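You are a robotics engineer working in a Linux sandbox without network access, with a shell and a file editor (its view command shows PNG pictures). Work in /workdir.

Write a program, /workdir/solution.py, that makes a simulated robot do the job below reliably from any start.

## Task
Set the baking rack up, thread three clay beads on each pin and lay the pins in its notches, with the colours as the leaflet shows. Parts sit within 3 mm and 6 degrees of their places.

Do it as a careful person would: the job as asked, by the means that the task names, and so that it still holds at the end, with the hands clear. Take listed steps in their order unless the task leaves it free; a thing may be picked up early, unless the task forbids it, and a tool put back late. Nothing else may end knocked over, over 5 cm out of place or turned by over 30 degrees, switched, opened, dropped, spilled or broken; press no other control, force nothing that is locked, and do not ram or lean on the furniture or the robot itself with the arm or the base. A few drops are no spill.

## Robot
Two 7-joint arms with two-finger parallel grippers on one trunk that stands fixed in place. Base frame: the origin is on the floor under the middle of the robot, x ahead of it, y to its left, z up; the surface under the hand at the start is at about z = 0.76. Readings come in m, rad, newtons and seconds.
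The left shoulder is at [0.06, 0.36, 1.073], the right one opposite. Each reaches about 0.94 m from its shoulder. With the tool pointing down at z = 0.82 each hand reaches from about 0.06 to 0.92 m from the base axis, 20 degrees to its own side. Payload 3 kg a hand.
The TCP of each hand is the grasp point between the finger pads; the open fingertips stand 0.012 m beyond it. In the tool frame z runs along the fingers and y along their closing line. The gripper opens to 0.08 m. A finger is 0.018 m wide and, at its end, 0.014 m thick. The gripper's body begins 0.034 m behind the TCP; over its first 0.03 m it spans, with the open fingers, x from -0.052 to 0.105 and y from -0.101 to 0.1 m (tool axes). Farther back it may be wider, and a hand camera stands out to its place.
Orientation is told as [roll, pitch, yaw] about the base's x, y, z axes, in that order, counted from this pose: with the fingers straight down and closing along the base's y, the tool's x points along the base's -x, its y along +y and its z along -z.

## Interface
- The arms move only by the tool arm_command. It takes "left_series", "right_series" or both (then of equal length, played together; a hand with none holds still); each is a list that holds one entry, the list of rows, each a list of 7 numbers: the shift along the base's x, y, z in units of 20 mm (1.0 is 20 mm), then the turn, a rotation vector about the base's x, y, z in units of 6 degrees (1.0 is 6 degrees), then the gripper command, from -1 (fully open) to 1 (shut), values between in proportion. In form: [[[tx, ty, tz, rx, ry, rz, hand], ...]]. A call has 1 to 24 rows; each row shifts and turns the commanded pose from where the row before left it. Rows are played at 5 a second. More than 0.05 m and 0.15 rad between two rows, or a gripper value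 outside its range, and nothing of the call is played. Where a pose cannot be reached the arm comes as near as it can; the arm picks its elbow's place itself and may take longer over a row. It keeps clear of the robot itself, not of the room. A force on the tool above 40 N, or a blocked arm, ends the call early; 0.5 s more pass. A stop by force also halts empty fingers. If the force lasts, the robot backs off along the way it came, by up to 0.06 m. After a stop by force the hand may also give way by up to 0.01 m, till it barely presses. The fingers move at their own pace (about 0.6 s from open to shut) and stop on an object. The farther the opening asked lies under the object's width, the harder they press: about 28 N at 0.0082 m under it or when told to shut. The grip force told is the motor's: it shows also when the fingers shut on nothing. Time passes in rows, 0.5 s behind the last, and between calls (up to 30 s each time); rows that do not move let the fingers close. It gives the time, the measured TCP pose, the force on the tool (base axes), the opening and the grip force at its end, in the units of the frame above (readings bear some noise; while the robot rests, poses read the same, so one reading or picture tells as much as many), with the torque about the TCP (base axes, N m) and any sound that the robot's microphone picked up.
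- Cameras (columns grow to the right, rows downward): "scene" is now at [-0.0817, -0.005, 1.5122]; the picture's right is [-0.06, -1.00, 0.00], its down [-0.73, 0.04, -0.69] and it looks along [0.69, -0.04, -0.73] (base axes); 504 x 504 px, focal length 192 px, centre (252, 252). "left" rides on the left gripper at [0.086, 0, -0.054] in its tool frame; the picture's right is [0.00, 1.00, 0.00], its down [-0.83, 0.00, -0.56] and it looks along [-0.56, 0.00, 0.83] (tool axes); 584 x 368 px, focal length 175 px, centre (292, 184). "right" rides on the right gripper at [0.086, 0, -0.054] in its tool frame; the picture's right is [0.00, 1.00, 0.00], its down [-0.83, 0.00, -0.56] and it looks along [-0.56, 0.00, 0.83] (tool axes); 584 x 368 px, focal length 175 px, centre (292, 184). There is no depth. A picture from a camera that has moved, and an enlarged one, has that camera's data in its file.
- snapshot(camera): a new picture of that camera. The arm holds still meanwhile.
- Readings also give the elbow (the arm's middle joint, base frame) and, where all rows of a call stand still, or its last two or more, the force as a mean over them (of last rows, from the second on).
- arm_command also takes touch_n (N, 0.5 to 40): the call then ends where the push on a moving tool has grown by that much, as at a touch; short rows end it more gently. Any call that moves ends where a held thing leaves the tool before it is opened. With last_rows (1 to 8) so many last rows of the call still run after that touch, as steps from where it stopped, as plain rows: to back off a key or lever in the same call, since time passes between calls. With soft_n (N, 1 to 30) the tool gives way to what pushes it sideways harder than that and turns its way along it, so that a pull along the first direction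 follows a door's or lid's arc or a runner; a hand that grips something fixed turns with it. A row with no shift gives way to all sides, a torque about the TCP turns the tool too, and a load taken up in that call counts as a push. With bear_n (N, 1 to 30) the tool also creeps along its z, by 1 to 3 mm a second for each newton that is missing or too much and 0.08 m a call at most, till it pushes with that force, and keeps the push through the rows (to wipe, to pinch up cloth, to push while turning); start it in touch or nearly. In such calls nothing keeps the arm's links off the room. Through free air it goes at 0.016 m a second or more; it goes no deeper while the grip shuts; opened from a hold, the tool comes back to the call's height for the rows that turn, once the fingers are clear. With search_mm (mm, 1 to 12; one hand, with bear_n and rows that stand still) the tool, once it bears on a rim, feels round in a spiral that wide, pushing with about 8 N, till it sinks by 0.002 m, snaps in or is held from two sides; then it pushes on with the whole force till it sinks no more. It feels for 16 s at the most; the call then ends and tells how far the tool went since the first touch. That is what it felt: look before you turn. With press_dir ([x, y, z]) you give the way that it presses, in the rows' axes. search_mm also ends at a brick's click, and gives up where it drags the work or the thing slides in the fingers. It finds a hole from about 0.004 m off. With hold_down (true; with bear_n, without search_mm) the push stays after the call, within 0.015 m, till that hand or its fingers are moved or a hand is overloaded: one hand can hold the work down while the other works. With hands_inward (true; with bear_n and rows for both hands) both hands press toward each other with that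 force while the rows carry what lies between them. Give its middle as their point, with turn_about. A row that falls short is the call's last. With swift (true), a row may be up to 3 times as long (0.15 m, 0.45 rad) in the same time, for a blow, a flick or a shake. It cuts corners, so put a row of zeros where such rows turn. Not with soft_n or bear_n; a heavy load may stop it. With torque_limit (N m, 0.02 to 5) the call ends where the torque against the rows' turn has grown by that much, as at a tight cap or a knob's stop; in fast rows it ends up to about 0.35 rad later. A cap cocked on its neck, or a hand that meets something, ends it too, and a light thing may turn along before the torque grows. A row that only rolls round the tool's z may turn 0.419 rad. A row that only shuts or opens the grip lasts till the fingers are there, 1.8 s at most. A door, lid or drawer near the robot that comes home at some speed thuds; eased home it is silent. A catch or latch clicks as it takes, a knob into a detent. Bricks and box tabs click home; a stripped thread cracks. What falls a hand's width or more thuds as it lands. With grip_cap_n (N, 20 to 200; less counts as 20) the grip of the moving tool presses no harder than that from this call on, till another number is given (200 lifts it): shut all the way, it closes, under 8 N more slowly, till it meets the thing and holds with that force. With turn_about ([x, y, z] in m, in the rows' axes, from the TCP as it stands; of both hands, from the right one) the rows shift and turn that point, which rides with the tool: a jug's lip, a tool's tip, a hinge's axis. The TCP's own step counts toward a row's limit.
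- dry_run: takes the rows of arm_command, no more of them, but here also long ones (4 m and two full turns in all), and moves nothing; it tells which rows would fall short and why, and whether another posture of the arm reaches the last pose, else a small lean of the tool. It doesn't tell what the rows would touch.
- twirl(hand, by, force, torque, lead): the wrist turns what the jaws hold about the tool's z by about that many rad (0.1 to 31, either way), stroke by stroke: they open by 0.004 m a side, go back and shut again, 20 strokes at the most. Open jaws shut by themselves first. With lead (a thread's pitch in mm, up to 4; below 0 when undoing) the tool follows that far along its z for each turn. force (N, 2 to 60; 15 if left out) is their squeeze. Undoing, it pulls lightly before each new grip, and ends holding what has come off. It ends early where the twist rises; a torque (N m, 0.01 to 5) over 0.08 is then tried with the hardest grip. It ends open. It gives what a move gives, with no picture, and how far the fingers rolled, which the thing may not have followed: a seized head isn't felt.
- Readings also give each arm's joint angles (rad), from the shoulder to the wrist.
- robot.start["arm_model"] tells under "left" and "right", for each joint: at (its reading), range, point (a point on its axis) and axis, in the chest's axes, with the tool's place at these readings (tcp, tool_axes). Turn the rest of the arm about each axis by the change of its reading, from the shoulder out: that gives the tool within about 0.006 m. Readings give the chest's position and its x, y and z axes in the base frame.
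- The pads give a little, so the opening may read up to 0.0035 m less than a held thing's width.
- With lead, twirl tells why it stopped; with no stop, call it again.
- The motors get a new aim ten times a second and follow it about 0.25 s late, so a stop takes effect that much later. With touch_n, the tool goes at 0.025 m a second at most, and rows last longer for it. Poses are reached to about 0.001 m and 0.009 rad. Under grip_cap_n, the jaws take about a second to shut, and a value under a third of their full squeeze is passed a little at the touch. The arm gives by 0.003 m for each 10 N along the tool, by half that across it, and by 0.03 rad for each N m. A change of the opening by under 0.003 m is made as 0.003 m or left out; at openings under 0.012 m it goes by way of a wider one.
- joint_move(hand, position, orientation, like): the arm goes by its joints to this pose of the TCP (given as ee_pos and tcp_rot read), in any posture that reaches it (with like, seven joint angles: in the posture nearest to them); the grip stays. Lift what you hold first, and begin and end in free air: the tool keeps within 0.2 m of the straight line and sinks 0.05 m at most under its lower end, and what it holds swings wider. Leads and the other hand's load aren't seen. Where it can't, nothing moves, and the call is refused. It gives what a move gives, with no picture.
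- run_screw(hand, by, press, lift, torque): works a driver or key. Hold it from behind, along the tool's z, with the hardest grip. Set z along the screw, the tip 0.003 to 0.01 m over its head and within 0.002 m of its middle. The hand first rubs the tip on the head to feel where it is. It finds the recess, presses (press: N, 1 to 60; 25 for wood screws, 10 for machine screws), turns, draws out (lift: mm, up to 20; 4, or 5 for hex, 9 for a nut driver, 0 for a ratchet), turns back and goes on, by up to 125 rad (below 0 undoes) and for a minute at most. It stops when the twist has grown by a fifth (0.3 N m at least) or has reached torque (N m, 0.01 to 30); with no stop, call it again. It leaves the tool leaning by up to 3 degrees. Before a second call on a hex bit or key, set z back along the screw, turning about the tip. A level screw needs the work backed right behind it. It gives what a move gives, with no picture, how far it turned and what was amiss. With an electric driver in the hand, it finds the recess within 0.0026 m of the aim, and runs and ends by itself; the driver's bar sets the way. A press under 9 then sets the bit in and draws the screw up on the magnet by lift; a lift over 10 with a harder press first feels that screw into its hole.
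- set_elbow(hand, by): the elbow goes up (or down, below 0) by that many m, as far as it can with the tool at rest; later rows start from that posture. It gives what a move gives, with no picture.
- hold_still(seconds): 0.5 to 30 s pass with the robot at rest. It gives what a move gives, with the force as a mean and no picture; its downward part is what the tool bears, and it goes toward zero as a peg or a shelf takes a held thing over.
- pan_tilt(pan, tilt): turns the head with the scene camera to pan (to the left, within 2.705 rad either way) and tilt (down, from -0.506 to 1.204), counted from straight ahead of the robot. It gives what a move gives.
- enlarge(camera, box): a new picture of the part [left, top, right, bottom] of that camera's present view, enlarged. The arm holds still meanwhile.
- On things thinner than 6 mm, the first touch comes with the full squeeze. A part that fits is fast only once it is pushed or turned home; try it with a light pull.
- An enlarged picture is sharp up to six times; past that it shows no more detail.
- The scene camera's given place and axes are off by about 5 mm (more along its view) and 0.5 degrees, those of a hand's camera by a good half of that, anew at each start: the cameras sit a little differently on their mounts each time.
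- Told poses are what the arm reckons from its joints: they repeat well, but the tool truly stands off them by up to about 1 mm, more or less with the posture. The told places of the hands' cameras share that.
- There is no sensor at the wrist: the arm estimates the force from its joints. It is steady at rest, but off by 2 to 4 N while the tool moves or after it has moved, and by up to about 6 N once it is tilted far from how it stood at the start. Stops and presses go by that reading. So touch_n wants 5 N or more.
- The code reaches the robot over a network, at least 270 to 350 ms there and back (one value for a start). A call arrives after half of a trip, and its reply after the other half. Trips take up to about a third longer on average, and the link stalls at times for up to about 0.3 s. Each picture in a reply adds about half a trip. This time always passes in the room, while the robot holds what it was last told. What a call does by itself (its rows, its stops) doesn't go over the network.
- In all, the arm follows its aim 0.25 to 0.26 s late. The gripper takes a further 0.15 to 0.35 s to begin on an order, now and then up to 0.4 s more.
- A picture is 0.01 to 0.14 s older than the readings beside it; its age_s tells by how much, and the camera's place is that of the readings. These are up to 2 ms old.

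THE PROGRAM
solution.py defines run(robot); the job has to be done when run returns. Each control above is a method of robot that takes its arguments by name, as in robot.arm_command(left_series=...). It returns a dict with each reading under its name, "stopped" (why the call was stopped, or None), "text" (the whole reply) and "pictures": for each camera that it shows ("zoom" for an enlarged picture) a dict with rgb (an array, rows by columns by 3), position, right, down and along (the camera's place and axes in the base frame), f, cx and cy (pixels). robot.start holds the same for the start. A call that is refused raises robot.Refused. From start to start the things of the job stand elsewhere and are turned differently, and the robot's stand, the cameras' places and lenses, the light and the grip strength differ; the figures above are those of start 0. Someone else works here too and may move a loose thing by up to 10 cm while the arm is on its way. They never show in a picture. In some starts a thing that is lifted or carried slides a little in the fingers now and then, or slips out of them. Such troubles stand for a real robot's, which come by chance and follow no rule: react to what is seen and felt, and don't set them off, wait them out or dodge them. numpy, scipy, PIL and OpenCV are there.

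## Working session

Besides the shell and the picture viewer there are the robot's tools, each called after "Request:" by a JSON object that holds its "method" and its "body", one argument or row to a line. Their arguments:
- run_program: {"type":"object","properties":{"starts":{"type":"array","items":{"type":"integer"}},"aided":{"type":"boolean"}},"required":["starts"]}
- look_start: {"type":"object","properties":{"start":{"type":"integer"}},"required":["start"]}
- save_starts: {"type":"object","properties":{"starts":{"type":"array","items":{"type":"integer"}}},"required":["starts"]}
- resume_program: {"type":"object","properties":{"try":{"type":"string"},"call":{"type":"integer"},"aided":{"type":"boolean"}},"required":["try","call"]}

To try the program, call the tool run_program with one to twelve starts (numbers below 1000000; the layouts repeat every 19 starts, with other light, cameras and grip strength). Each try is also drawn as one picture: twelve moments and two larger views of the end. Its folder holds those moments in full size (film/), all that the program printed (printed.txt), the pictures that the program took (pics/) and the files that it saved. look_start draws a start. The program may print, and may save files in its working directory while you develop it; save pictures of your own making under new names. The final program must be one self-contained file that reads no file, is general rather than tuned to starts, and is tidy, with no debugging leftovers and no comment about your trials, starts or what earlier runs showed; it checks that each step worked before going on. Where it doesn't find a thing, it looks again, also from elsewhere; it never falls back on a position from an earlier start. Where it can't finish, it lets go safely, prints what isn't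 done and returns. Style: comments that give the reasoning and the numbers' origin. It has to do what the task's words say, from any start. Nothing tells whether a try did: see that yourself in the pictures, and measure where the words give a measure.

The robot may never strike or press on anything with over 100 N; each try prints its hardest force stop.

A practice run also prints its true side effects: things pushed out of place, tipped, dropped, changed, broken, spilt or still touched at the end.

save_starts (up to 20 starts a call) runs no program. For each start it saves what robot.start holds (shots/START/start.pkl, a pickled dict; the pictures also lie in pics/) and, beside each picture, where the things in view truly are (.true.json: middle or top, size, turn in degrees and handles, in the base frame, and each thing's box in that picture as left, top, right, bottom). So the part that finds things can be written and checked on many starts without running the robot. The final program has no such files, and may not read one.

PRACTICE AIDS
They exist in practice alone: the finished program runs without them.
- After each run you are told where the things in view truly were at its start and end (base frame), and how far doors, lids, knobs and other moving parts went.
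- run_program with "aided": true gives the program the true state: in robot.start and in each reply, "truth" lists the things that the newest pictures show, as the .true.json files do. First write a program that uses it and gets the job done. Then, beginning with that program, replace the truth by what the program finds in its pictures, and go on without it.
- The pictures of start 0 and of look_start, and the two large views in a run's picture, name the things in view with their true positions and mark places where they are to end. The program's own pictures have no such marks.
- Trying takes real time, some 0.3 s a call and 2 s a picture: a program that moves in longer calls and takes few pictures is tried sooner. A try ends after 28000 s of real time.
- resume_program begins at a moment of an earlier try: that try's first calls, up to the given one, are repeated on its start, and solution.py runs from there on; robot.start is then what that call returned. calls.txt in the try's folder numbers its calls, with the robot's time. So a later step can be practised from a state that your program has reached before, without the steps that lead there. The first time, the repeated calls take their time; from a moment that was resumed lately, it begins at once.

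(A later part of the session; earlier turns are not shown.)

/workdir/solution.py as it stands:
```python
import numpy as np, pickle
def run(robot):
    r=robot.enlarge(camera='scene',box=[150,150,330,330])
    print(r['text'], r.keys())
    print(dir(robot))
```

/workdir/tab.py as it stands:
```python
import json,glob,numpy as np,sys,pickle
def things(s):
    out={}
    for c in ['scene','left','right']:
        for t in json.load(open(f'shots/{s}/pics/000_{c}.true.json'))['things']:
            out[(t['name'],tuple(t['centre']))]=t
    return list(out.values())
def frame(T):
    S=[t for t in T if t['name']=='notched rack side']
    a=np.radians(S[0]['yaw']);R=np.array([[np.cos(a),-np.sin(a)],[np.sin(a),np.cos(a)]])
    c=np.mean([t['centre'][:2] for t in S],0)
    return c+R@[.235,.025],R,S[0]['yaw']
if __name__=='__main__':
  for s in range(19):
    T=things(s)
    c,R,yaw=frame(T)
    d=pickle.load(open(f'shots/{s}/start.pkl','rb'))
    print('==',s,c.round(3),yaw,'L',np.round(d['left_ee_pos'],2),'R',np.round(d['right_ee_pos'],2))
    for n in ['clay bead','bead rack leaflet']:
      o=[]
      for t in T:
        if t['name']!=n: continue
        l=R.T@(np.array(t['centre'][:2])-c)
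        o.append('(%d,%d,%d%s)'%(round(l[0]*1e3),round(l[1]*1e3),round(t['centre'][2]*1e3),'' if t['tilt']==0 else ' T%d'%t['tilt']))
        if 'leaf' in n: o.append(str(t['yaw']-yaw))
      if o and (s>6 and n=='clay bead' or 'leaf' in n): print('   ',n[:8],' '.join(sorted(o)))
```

```bash
cd /workdir; cat > lib0.py <<'E'
import numpy as np, cv2, pickle
from scipy.spatial.transform import Rotation as Rot
R0=np.diag([-1.,1,-1])
def rpy2R(r): return Rot.from_euler('xyz',r).as_matrix()@R0
def R2rpy(R): return Rot.from_matrix(R@R0).as_euler('xyz')
class A:
    def __init__(s,robot):
        s.r=robot; s.last=robot.start; s.grip={'left':-1,'right':-1}
    def pose(s,h): return np.array(s.last[h+'_ee_pos']),rpy2R(s.last[h+'_tcp_rot'])
    def go(s,h,p,R=None,grip=None,step=.04,**kw):
        p0,Ra=s.pose(h)
        if R is None: R=Ra
        if grip is not None: s.grip[h]=grip
        d=np.array(p)-p0; w=Rot.from_matrix(R@Ra.T).as_rotvec()
        n=int(max(1,np.ceil(np.linalg.norm(d)/step),np.ceil(np.linalg.norm(w)/.14)))
        rows=[[*(d/n/.02),*(np.degrees(w)/n/6),s.grip[h]]]*n
        rows=[[float(x) for x in r] for r in rows]
        for i in range(0,n,24):
            s.last=s.r.arm_command(**{h+'_series':[rows[i:i+24]]},**kw)
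            if s.last['stopped']: print('STOP',s.last['stopped']); break
        return s.last
E
cat lib0.py > solution.py; cat >> solution.py <<'E'
def run(robot):
    a=A(robot)
    print([x for x in dir(robot) if x[0]!='_'])
    r=a.go('left',[.5,.40,1.05]); print(r['text'],r.keys(),r['pictures'].keys())
    a.go('right',[.5,-.40,1.05])
    r=robot.snapshot(camera='scene')
    r=robot.enlarge(camera='scene',box=[215,115,335,215]); print(r['text'],r['pictures']['zoom']['rgb'].shape)
    r=robot.enlarge(camera='scene',box=[195,190,305,260])
    a.go('right',[.62,-.03,.98],rpy2R([0,-.5,0]))
    r=robot.snapshot(camera='right')
    r=robot.enlarge(camera='right',box=[160,40,430,260]); print(r['pictures']['zoom']['rgb'].shape)
    a.go('right',[.66,0.01,.86],rpy2R([0,0,0]))
    r=robot.snapshot(camera='right')
    r=robot.enlarge(camera='right',box=[160,40,430,290])
    a.go('right',[.5,-.40,1.05])
    a.go('left',[.62,.20,.95])
    r=robot.snapshot(camera='left')
    r=robot.enlarge(camera='left',box=[160,40,430,290])
    a.go('left',[.64,.30,.93],rpy2R([0,0,-1.57]))
    a.go('left',[.64,.32,.85])
    r=robot.snapshot(camera='left')
    r=robot.enlarge(camera='left',box=[180,140,400,340])
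    a.go('left',[.64,.32,1.0])
E
```

```text
(no output)
```

Request:
{"method": "run_program", "body": {
  "starts": [1],
  "aided": true
}}

```text
start 1: the program ran to its end; ended at 28 s after 20 calls; force stops 0; side effects: none; picture: runs/003_start1/film.png
truly, at the start (base frame, m): notched rack side middle [0.635, 0.265, 0.797], turned -90.0 degrees; notched rack side middle [0.635, 0.225, 0.797], turned -90.0 degrees; bead pin middle [0.57, 0.15, 0.835], turned -90.0 degrees; clay bead middle [0.448, -0.086, 0.77], turned 68.0 degrees; clay bead middle [0.583, -0.247, 0.779], turned -13.0 degrees; clay bead middle [0.553, -0.056, 0.779], turned 36.0 degrees; bead pin middle [0.635, 0.15, 0.835], turned -90.0 degrees; clay bead middle [0.506, 0.018, 0.779], turned -9.0 degrees; clay bead middle [0.509, -0.236, 0.779], turned 46.0 degrees; clay bead middle [0.508, -0.068, 0.779], turned -38.0 degrees; bead pin middle [0.7, 0.15, 0.835], turned -90.0 degrees; clay bead middle [0.776, -0.299, 0.77], turned -49.0 degrees; clay bead middle [0.631, -0.224, 0.779], turned -76.0 degrees; clay bead middle [0.635, -0.113, 0.779], turned 73.0 degrees; bead board middle [0.62, 0.01, 0.775], turned -90.0 degrees; baking rack base middle [0.66, 0.01, 0.776], turned -90.0 degrees
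truly, at the end (base frame, m): notched rack side middle [0.635, 0.265, 0.797], turned -90.0 degrees; notched rack side middle [0.635, 0.225, 0.797], turned -90.0 degrees; bead pin middle [0.57, 0.15, 0.835], turned -90.0 degrees; clay bead middle [0.448, -0.086, 0.77], turned 68.0 degrees; clay bead middle [0.583, -0.247, 0.779], turned -13.0 degrees; clay bead middle [0.553, -0.056, 0.779], turned 36.0 degrees; bead pin middle [0.635, 0.15, 0.835], turned -90.0 degrees; clay bead middle [0.506, 0.018, 0.779], turned -9.0 degrees; clay bead middle [0.509, -0.236, 0.779], turned 46.0 degrees; clay bead middle [0.508, -0.068, 0.779], turned -38.0 degrees; bead pin middle [0.7, 0.15, 0.835], turned -90.0 degrees; clay bead middle [0.776, -0.299, 0.77], turned -49.0 degrees; clay bead middle [0.631, -0.224, 0.779], turned -76.0 degrees; clay bead middle [0.635, -0.113, 0.779], turned 73.0 degrees; bead board middle [0.62, 0.01, 0.775], turned -90.0 degrees; baking rack base middle [0.66, 0.01, 0.776], turned -90.0 degrees
['Refused', 'start']
time_s: 1.9
left_ee_pos: [0.4998, 0.4003, 1.0494]
left_tcp_rot: [-0.004, 0.002, -0.003]
left_wrist_force: [-1.6, -2.1, -0.4]
left_wrist_torque: [0.14, -0.17, 0.19]
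left_gripper_width: 0.0801
left_gripper_force: 0.0
left_joint angles: [0.08, -0.295, -0.166, 2.445, -0.054, 0.99, -0.052]
left_elbow: [0.047, 0.3749, 1.3991]
right_ee_pos: [0.6092, -0.1914, 1.107]
right_tcp_rot: [0.0, 0.0, 0.0]
right_wrist_force: [0.4, -0.7, -0.1]
right_wrist_torque: [0.01, 0.01, 0.02]
right_gripper_width: 0.0801
right_gripper_force: 0.1
right_joint angles: [0.218, 0.056, 0.08, 1.906, -0.005, 1.18, 0.3]
right_elbow: [0.1559, -0.332, 1.3839]
left joints allow a turn about the tool's z of: [4.363, -2.269]
chest position: [0.0001, -0.0001, 1.073]
chest axes: [[1.0, 0.0001, -0.0001], [-0.0001, 1.0, 0.0001], [0.0001, -0.0001, 1.0]]
head pan, tilt: [0.117, 0.878] dict_keys(['stopped', 'text', 'time_s', 'left_ee_pos', 'left_tcp_rot', 'left_wrist_force', 'left_wrist_torque', 'left_gripper_width', 'left_gripper_force', 'left_joint angles', 'left_elbow', 'right_ee_pos', 'right_tcp_rot', 'right_wrist_force', 'right_wrist_torque', 'right_gripper_width', 'right_gripper_force', 'right_joint angles', 'right_elbow', "left joints allow a turn about the tool's z of", 'chest position', 'chest axes', 'head pan, tilt', 'truth', 'pictures']) dict_keys([])
4.20 times; it has an f, cx and cy of its own (504, 504, 3)
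(368, 584, 3)
```

```bash
cd /workdir; ls -R runs/003_start1; cat runs/003_start1/calls.txt | cut -c1-200
```

```text
runs/003_start1:
calls.txt
film
film.png
pics
printed.txt
solution.py

runs/003_start1/film:
00_0s.png
01_0s.png
02_4s.png
03_4s.png
04_12s.png
05_12s.png
06_19s.png
07_19s.png
08_25s.png
09_25s.png
10_28s.png
11_28s.png

runs/003_start1/pics:
000_left.json
000_left.png
000_right.json
000_right.png
000_scene.json
000_scene.png
003_scene.json
003_scene.png
004_zoom.json
004_zoom.png
005_zoom.json
005_zoom.png
007_right.json
007_right.png
008_zoom.json
008_zoom.png
011_right.json
011_right.png
012_zoom.json
012_zoom.png
016_left.json
016_left.png
017_zoom.json
017_zoom.png
021_left.json
021_left.png
022_zoom.json
022_zoom.png
1 1.9 s arm_command
2 4.1 s arm_command
3 4.4 s snapshot
4 4.9 s enlarge
5 5.4 s enlarge
6 8.5 s arm_command
7 8.8 s snapshot
8 9.3 s enlarge
9 11.8 s arm_command
10 12.2 s snapshot
11 12.6 s enlarge
12 16.8 s arm_command
13 19.2 s arm_command
14 19.5 s snapshot
15 20.0 s enlarge
16 23.4 s arm_command
17 24.9 s arm_command
18 25.2 s snapshot
19 25.7 s enlarge
20 27.4 s arm_command
```

View /workdir/runs/003_start1/film.png

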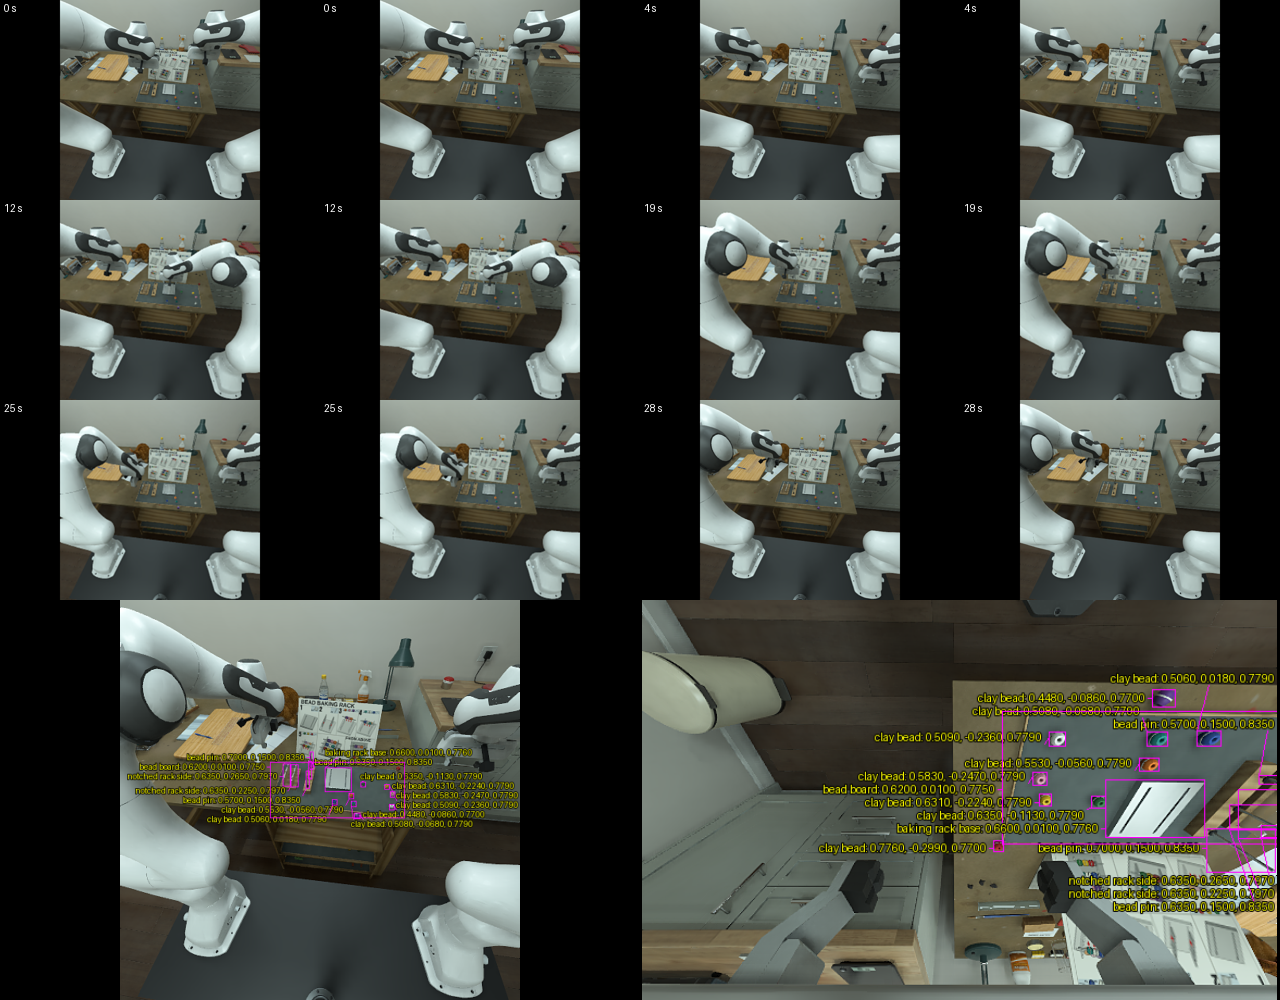

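View /workdir/runs/003_start1/pics/004_zoom.png

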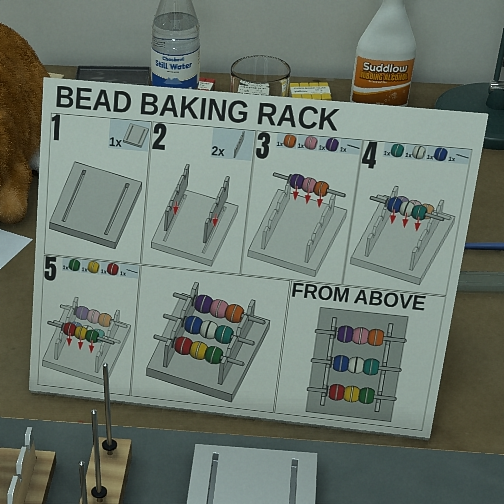

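View /workdir/runs/003_start1/pics/005_zoom.png

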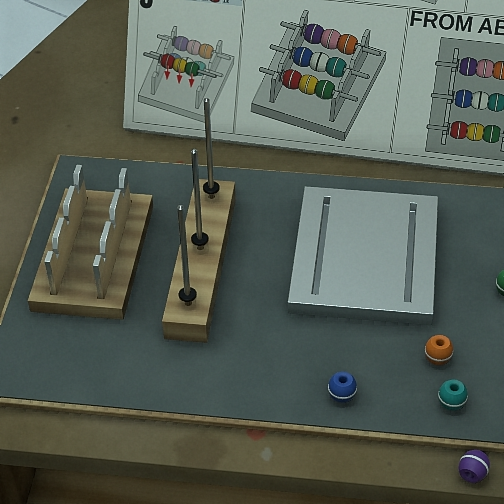

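```bash
cd /workdir; cat > mont.py <<'E'
import sys,numpy as np
from PIL import Image,ImageDraw
def mont(files,cols=2,out='v/a.png',rot=False,scale=1):
    ims=[Image.open(f).convert('RGB') if isinstance(f,str) else Image.fromarray(np.asarray(f,np.uint8)).convert('RGB') for f in files]
    if rot: ims=[i.rotate(180) for i in ims]
    if scale!=1: ims=[i.resize((int(i.width*scale),int(i.height*scale)),Image.LANCZOS) for i in ims]
    w=max(i.width for i in ims);h=max(i.height for i in ims)
    rows=-(-len(ims)//cols)
    g=Image.new('RGB',(w*cols,h*rows))
    d=ImageDraw.Draw(g)
    for k,i in enumerate(ims):
        g.paste(i,((k%cols)*w,(k//cols)*h))
        if isinstance(files[k],str): d.text(((k%cols)*w+3,(k//cols)*h+3),files[k].split('/')[-1][:-4],fill=(255,255,0))
    g.save(out)
if __name__=='__main__':
    a=sys.argv[1:]
    o={}
    while '=' in a[0]:
        k,v=a.pop(0).split('='); o[k]=v if k=='out' else eval(v)
    mont(a,**o)
E
P=runs/003_start1/pics; python3 mont.py rot=1 $P/007_right.png $P/008_zoom.png $P/011_right.png $P/012_zoom.png $P/016_left.png $P/017_zoom.png $P/021_left.png $P/022_zoom.png; cat $P/022_zoom.json
```

```text
{"position": [0.6401, 0.4068, 0.9056], "right": [1.0, 0.0055, -0.0031], "down": [0.0064, -0.8284, 0.5602], "along": [0.0005, -0.5602, -0.8284], "f": 321.6, "cx": 295.7, "cy": 81.0, "age_s": 0.047}
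```

View /workdir/v/a.png

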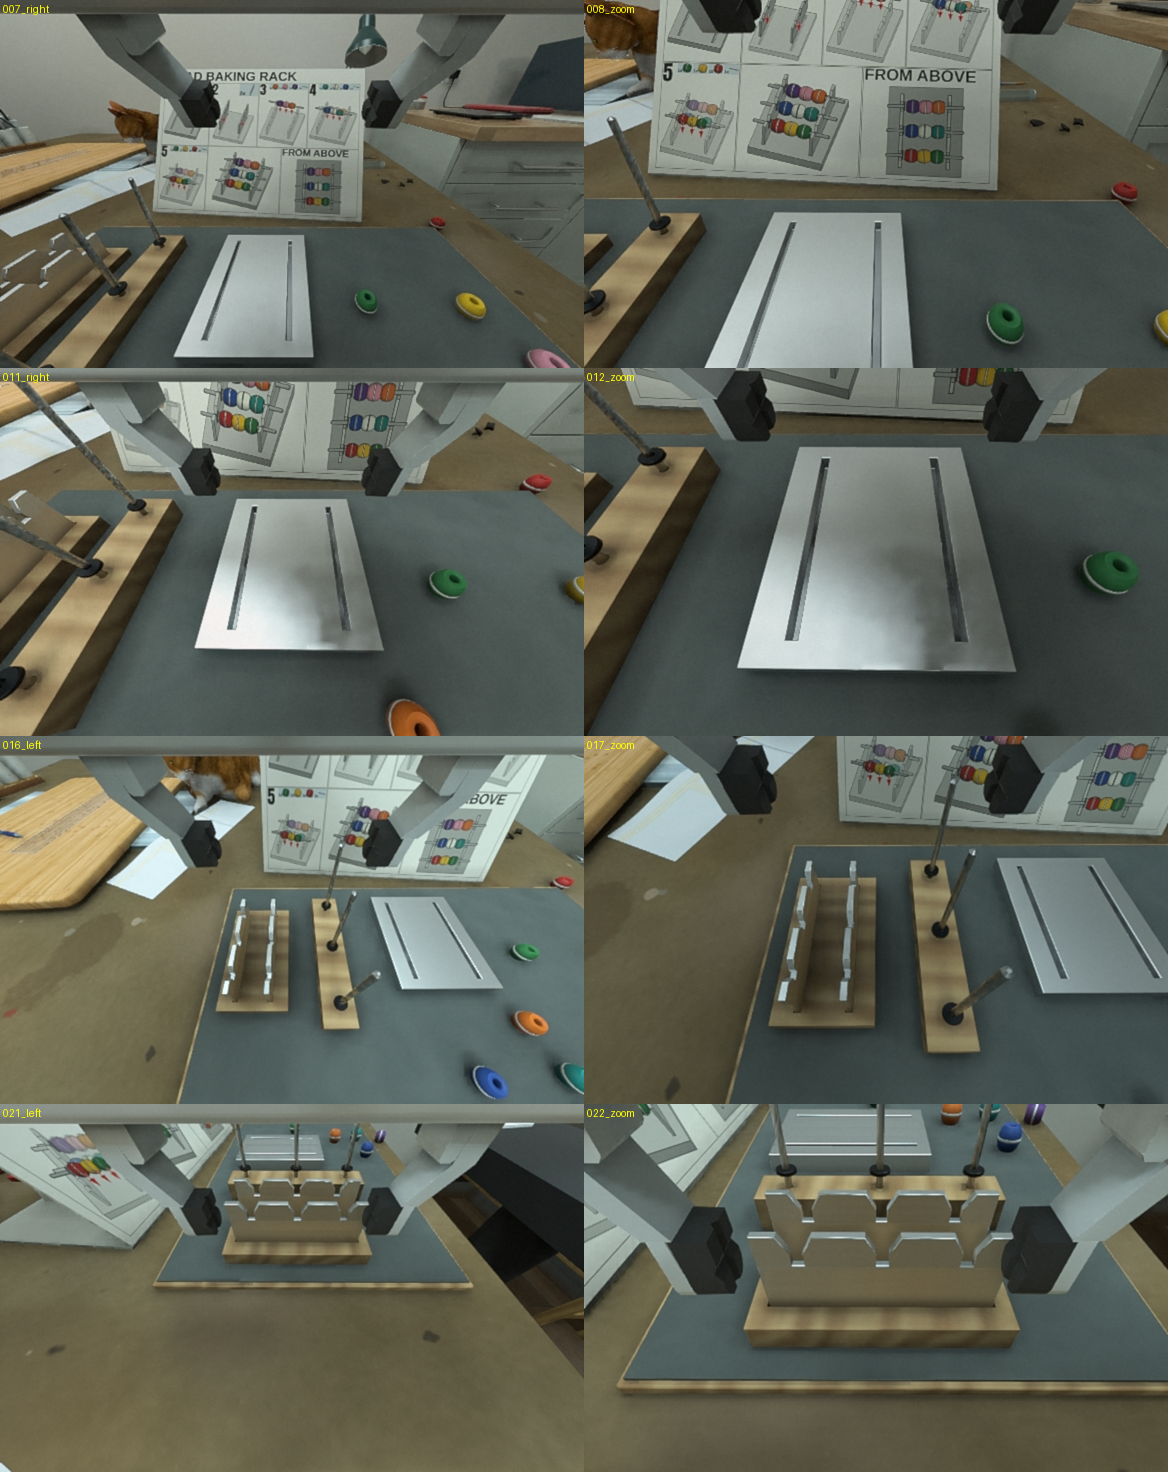

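```bash
cd /workdir; cat lib0.py > solution.py; cat >> solution.py <<'E'
def box(p,P,half):
    d=np.array(P)-p['position']; z=d@p['along']; u=p['cx']+p['f']*(d@p['right'])/z; v=p['cy']+p['f']*(d@p['down'])/z
    h=half/z*p['f']; H,W=p['rgb'].shape[:2]
    return [int(u-h*W/H),int(v-h),int(u+h*W/H),int(v+h)]
def run(robot):
    a=A(robot)
    a.go('left',[.5,.40,1.05])
    a.go('right',[.70,-.10,1.0],rpy2R([0,-.6,0]))
    a.go('right',[.76,-.10,.92],rpy2R([0,-.8,0]))
    r=robot.snapshot(camera='right'); p=r['pictures']['right']
    for P in [(.85,-.10,.83),(.85,.01,.83),(.85,.12,.83)]:
        r=robot.enlarge(camera='right',box=box(p,P,.075))
    a.go('right',[.78,-.07,1.03],rpy2R([0,-.8,0]))
    r=robot.snapshot(camera='right'); p=r['pictures']['right']
    for P in [(.88,-.11,.95),(.88,-.01,.95),(.88,.1,.95)]:
        r=robot.enlarge(camera='right',box=box(p,P,.06))
    a.go('right',[.5,-.1,1.03],rpy2R([0,0,0]))
    a.go('right',[.553,-.056,.82],rpy2R([0,0,0]))
    r=robot.snapshot(camera='right'); p=r['pictures']['right']
    r=robot.enlarge(camera='right',box=box(p,(.553,-.056,.779),.025))
    r=robot.enlarge(camera='right',box=box(p,(.448,-.086,.77),.025))
    a.go('right',[.56,0.01,.9],rpy2R([0,0,0]))
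    a.go('right',[.635,0.01,.9],rpy2R([0,0,1.57]))
    a.go('right',[.635,0.08,.91],rpy2R([0,-.5,1.57]))
    r=robot.snapshot(camera='right'); p=r['pictures']['right']
    r=robot.enlarge(camera='right',box=box(p,(.635,.15,.835),.07))
    r=robot.enlarge(camera='right',box=box(p,(.635,.15,.8),.02))
    r=robot.enlarge(camera='right',box=box(p,(.635,.15,.89),.02))
E
```

```text
(no output)
```

Request:
{"method": "run_program", "body": {
  "starts": [1]
}}

```text
start 1: the program crashed; ended at 8 s after 7 calls; force stops 0; side effects: none; picture: runs/004_start1/film.png
truly, at the start (base frame, m): notched rack side middle [0.635, 0.265, 0.797], turned -90.0 degrees; notched rack side middle [0.635, 0.225, 0.797], turned -90.0 degrees; bead pin middle [0.57, 0.15, 0.835], turned -90.0 degrees; clay bead middle [0.448, -0.086, 0.77], turned 68.0 degrees; clay bead middle [0.583, -0.247, 0.779], turned -13.0 degrees; clay bead middle [0.553, -0.056, 0.779], turned 36.0 degrees; bead pin middle [0.635, 0.15, 0.835], turned -90.0 degrees; clay bead middle [0.506, 0.018, 0.779], turned -9.0 degrees; clay bead middle [0.509, -0.236, 0.779], turned 46.0 degrees; clay bead middle [0.508, -0.068, 0.779], turned -38.0 degrees; bead pin middle [0.7, 0.15, 0.835], turned -90.0 degrees; clay bead middle [0.776, -0.299, 0.77], turned -49.0 degrees; clay bead middle [0.631, -0.224, 0.779], turned -76.0 degrees; clay bead middle [0.635, -0.113, 0.779], turned 73.0 degrees; bead board middle [0.62, 0.01, 0.775], turned -90.0 degrees; baking rack base middle [0.66, 0.01, 0.776], turned -90.0 degrees
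truly, at the end (base frame, m): notched rack side middle [0.635, 0.265, 0.797], turned -90.0 degrees; notched rack side middle [0.635, 0.225, 0.797], turned -90.0 degrees; bead pin middle [0.57, 0.15, 0.835], turned -90.0 degrees; clay bead middle [0.448, -0.086, 0.77], turned 68.0 degrees; clay bead middle [0.583, -0.247, 0.779], turned -13.0 degrees; clay bead middle [0.553, -0.056, 0.779], turned 36.0 degrees; bead pin middle [0.635, 0.15, 0.835], turned -90.0 degrees; clay bead middle [0.506, 0.018, 0.779], turned -9.0 degrees; clay bead middle [0.509, -0.236, 0.779], turned 46.0 degrees; clay bead middle [0.508, -0.068, 0.779], turned -38.0 degrees; bead pin middle [0.7, 0.15, 0.835], turned -90.0 degrees; clay bead middle [0.776, -0.299, 0.77], turned -49.0 degrees; clay bead middle [0.631, -0.224, 0.779], turned -76.0 degrees; clay bead middle [0.635, -0.113, 0.779], turned 73.0 degrees; bead rack leaflet middle [0.898, 0.039, 0.893], turned -94.0 degrees; baking rack base middle [0.66, 0.01, 0.776], turned -90.0 degrees
Traceback (most recent call last):
  File "solution.py", line 33, in run
    r=robot.enlarge(camera='right',box=box(p,P,.075))
Refused: 592 is not a number from 0 to 584
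```

```bash
cd /workdir; python3 - <<'E'
import pickle,numpy as np,cv2
from tab import *
from mont import mont
ims=[]
for s in range(19):
    T=things(s);c,R,yaw=frame(T)
    p=pickle.load(open(f'shots/{s}/start.pkl','rb'))['pictures']['scene']
    P=np.r_[c+R@[.1,.21],.85]
    d=P-p['position']; z=d@p['along']; u=p['cx']+p['f']*(d@p['right'])/z; v=p['cy']+p['f']*(d@p['down'])/z
    ims.append(cv2.resize(p['rgb'][int(v)-30:int(v)+30,int(u)-40:int(u)+30],None,fx=4,fy=4,interpolation=cv2.INTER_CUBIC))
mont(ims,cols=5,out='v/b.png')
E
```

```text
(no output)
```

View /workdir/v/b.png

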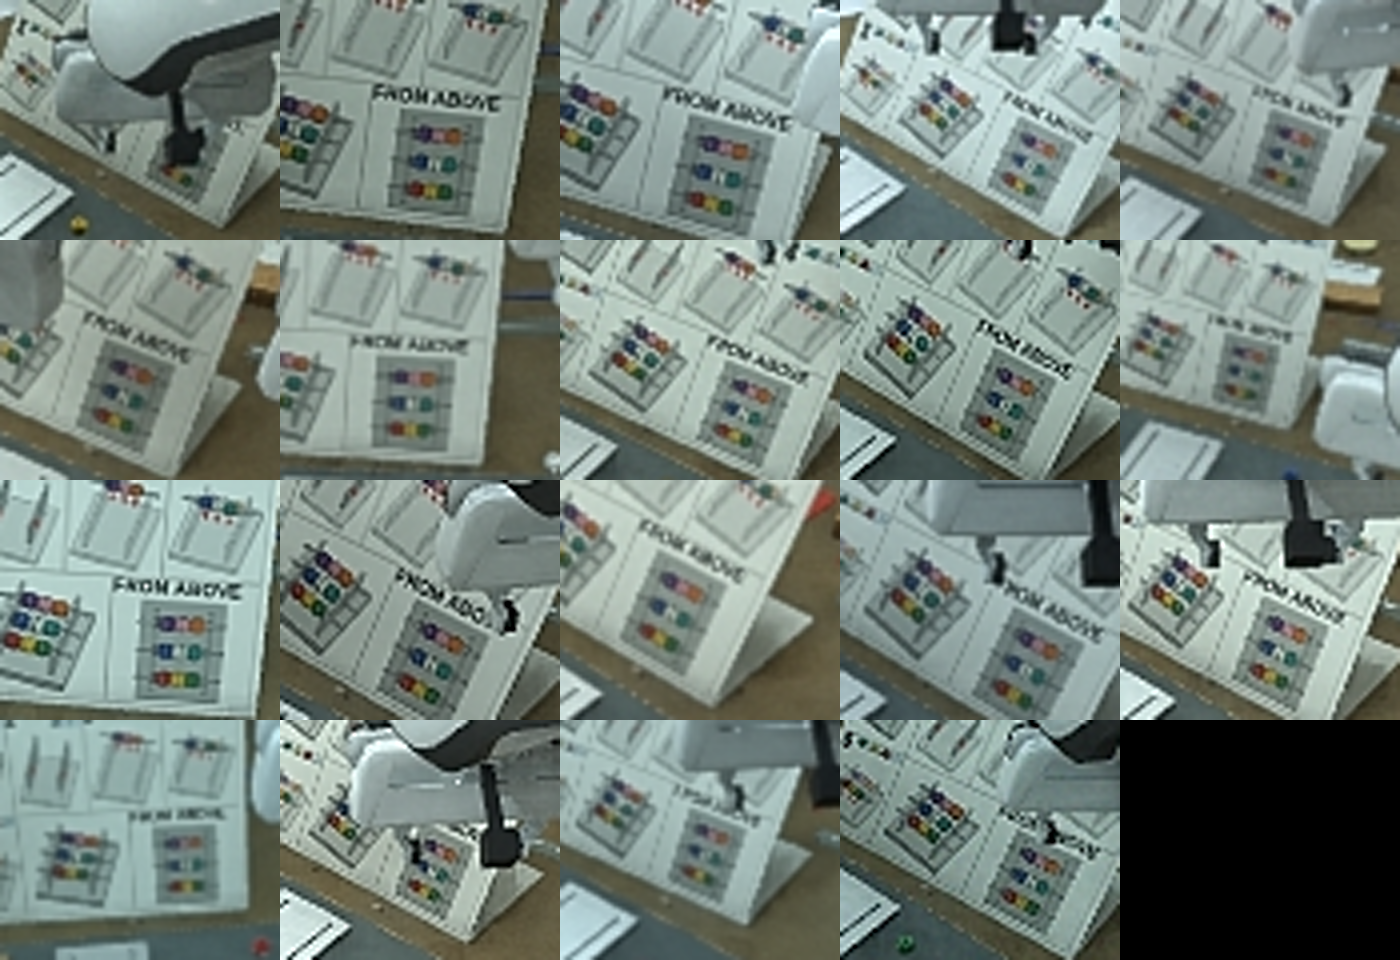

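```bash
cd /workdir; python3 - <<'E'
s=open('solution.py').read()
s=s.replace("return [int(u-h*W/H),int(v-h),int(u+h*W/H),int(v+h)]","return [max(0,int(u-h*W/H)),max(0,int(v-h)),min(W,int(u+h*W/H)),min(H,int(v+h))]")
open('solution.py','w').write(s)
open('lib0.py','w').write(s[:s.index('def run(')])
E
```

```text
(no output)
```

Request:
{"method": "run_program", "body": {
  "starts": [1],
  "aided": true
}}

```text
start 1: the program ran to its end; ended at 26 s after 24 calls; force stops 0; side effects: none; picture: runs/005_start1/film.png
truly, at the start (base frame, m): notched rack side middle [0.635, 0.265, 0.797], turned -90.0 degrees; notched rack side middle [0.635, 0.225, 0.797], turned -90.0 degrees; bead pin middle [0.57, 0.15, 0.835], turned -90.0 degrees; clay bead middle [0.448, -0.086, 0.77], turned 68.0 degrees; clay bead middle [0.583, -0.247, 0.779], turned -13.0 degrees; clay bead middle [0.553, -0.056, 0.779], turned 36.0 degrees; bead pin middle [0.635, 0.15, 0.835], turned -90.0 degrees; clay bead middle [0.506, 0.018, 0.779], turned -9.0 degrees; clay bead middle [0.509, -0.236, 0.779], turned 46.0 degrees; clay bead middle [0.508, -0.068, 0.779], turned -38.0 degrees; bead pin middle [0.7, 0.15, 0.835], turned -90.0 degrees; clay bead middle [0.776, -0.299, 0.77], turned -49.0 degrees; clay bead middle [0.631, -0.224, 0.779], turned -76.0 degrees; clay bead middle [0.635, -0.113, 0.779], turned 73.0 degrees; bead board middle [0.62, 0.01, 0.775], turned -90.0 degrees; baking rack base middle [0.66, 0.01, 0.776], turned -90.0 degrees
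truly, at the end (base frame, m): notched rack side middle [0.635, 0.265, 0.797], turned -90.0 degrees; notched rack side middle [0.635, 0.225, 0.797], turned -90.0 degrees; bead pin middle [0.57, 0.15, 0.835], turned -90.0 degrees; clay bead middle [0.448, -0.086, 0.77], turned 68.0 degrees; clay bead middle [0.583, -0.247, 0.779], turned -13.0 degrees; clay bead middle [0.553, -0.056, 0.779], turned 36.0 degrees; bead pin middle [0.635, 0.15, 0.835], turned -90.0 degrees; clay bead middle [0.506, 0.018, 0.779], turned -9.0 degrees; clay bead middle [0.509, -0.236, 0.779], turned 46.0 degrees; clay bead middle [0.508, -0.068, 0.779], turned -38.0 degrees; bead pin middle [0.7, 0.15, 0.835], turned -90.0 degrees; clay bead middle [0.776, -0.299, 0.77], turned -49.0 degrees; clay bead middle [0.631, -0.224, 0.779], turned -76.0 degrees; clay bead middle [0.635, -0.113, 0.779], turned 73.0 degrees; bead board middle [0.62, 0.01, 0.775], turned -90.0 degrees; baking rack base middle [0.66, 0.01, 0.776], turned -90.0 degrees
```

```bash
cd /workdir; P=$(ls -d runs/*|tail -1)/pics; ls $P/*.png; python3 mont.py rot=1 cols=3 $(ls $P/*.png | grep -v 000_)
```

```text
runs/005_start1/pics/000_left.png
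runs/005_start1/pics/000_right.png
runs/005_start1/pics/000_scene.png
runs/005_start1/pics/005_right.png
runs/005_start1/pics/006_zoom.png
runs/005_start1/pics/007_zoom.png
runs/005_start1/pics/008_zoom.png
runs/005_start1/pics/010_right.png
runs/005_start1/pics/011_zoom.png
runs/005_start1/pics/012_zoom.png
runs/005_start1/pics/013_zoom.png
runs/005_start1/pics/017_right.png
runs/005_start1/pics/018_zoom.png
runs/005_start1/pics/020_zoom.png
runs/005_start1/pics/025_right.png
runs/005_start1/pics/026_zoom.png
runs/005_start1/pics/027_zoom.png
runs/005_start1/pics/028_zoom.png
```

View /workdir/v/a.png

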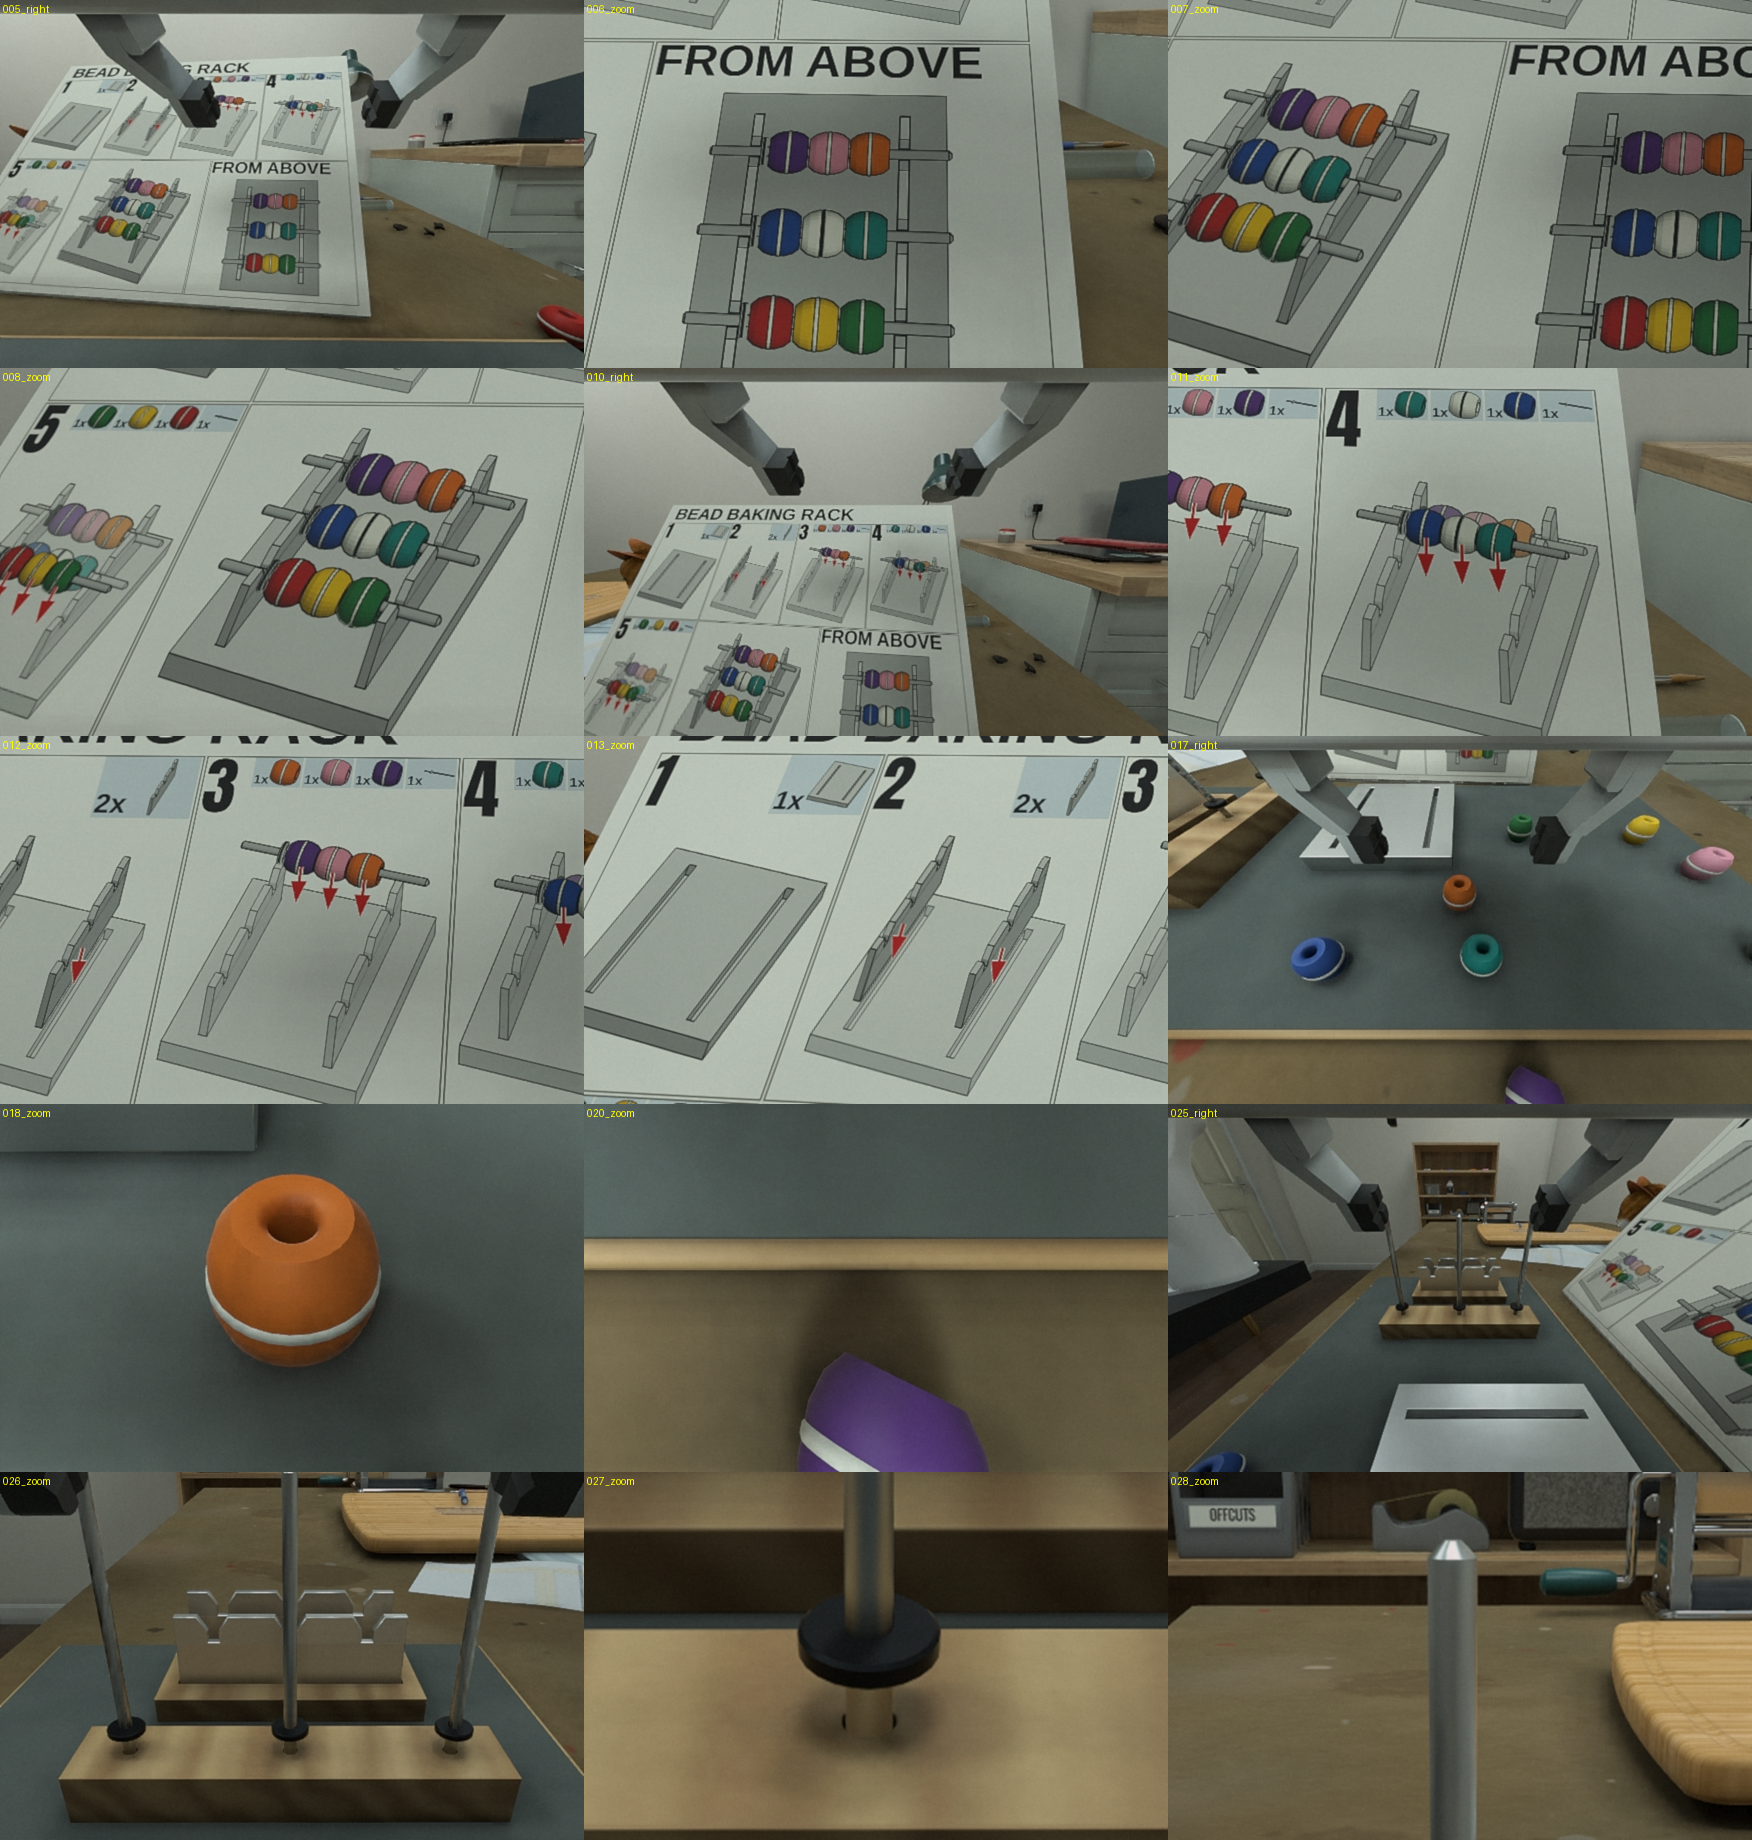

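```bash
cd /workdir; cat > pic.py <<'E'
import json,numpy as np,cv2
from PIL import Image
def load(f):
    f=f[:-4] if f.endswith('.png') else f
    p={k:(np.array(v) if isinstance(v,list) else v) for k,v in json.load(open(f+'.json')).items()}
    p['rgb']=np.array(Image.open(f+'.png').convert('RGB')); return p
def proj(p,P):
    d=np.asarray(P,float)-p['position']; z=d@p['along']
    return np.stack([p['cx']+p['f']*(d@p['right'])/z,p['cy']+p['f']*(d@p['down'])/z],-1)
def rect(p,o,a,b,na,nb,res):
    i,j=np.meshgrid(np.arange(na)-na/2,np.arange(nb)-nb/2)
    P=np.array(o)+res*(i[...,None]*np.array(a)+j[...,None]*np.array(b))
    uv=(proj(p,P)-.5).astype(np.float32)
    return cv2.remap(p['rgb'],uv[...,0],uv[...,1],cv2.INTER_CUBIC)
def grid(im,res,step=.01,col=(255,255,0)):
    im=im.copy();H,W=im.shape[:2]; s=step/res
    for k in range(-100,100):
        x=int(round(W/2+k*s));y=int(round(H/2+k*s))
        if 0<=x<W: im[::4,x]=col; cv2.putText(im,str(round(k*step*1000)),(x+1,10),0,.33,col)
        if 0<=y<H: im[y,::4]=col; cv2.putText(im,str(round(k*step*1000)),(0,y-1),0,.33,col)
    return im
E
python3 - <<'E'
from pic import *
from mont import mont
r=.0002
a=grid(rect(load('runs/003_start1/pics/012_zoom'),(.66,.01,.783),(0,-1,0),(-1,0,0),800,800,r),r)
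b=grid(rect(load('runs/003_start1/pics/022_zoom'),(.635,.2675,.80),(-1,0,0),(0,0,-1),800,400,r),r)
c=grid(rect(load('runs/005_start1/pics/026_zoom'),(.635,.15,.83),(1,0,0),(0,0,-1),800,800,r),r)
d=grid(rect(load('runs/005_start1/pics/018_zoom'),(.553,-.056,.789),(0,-1,0),(-1,0,0),800,400,r/4),r/4,.002)
mont([a,c,b,d])
E
```

```text
(no output)
```

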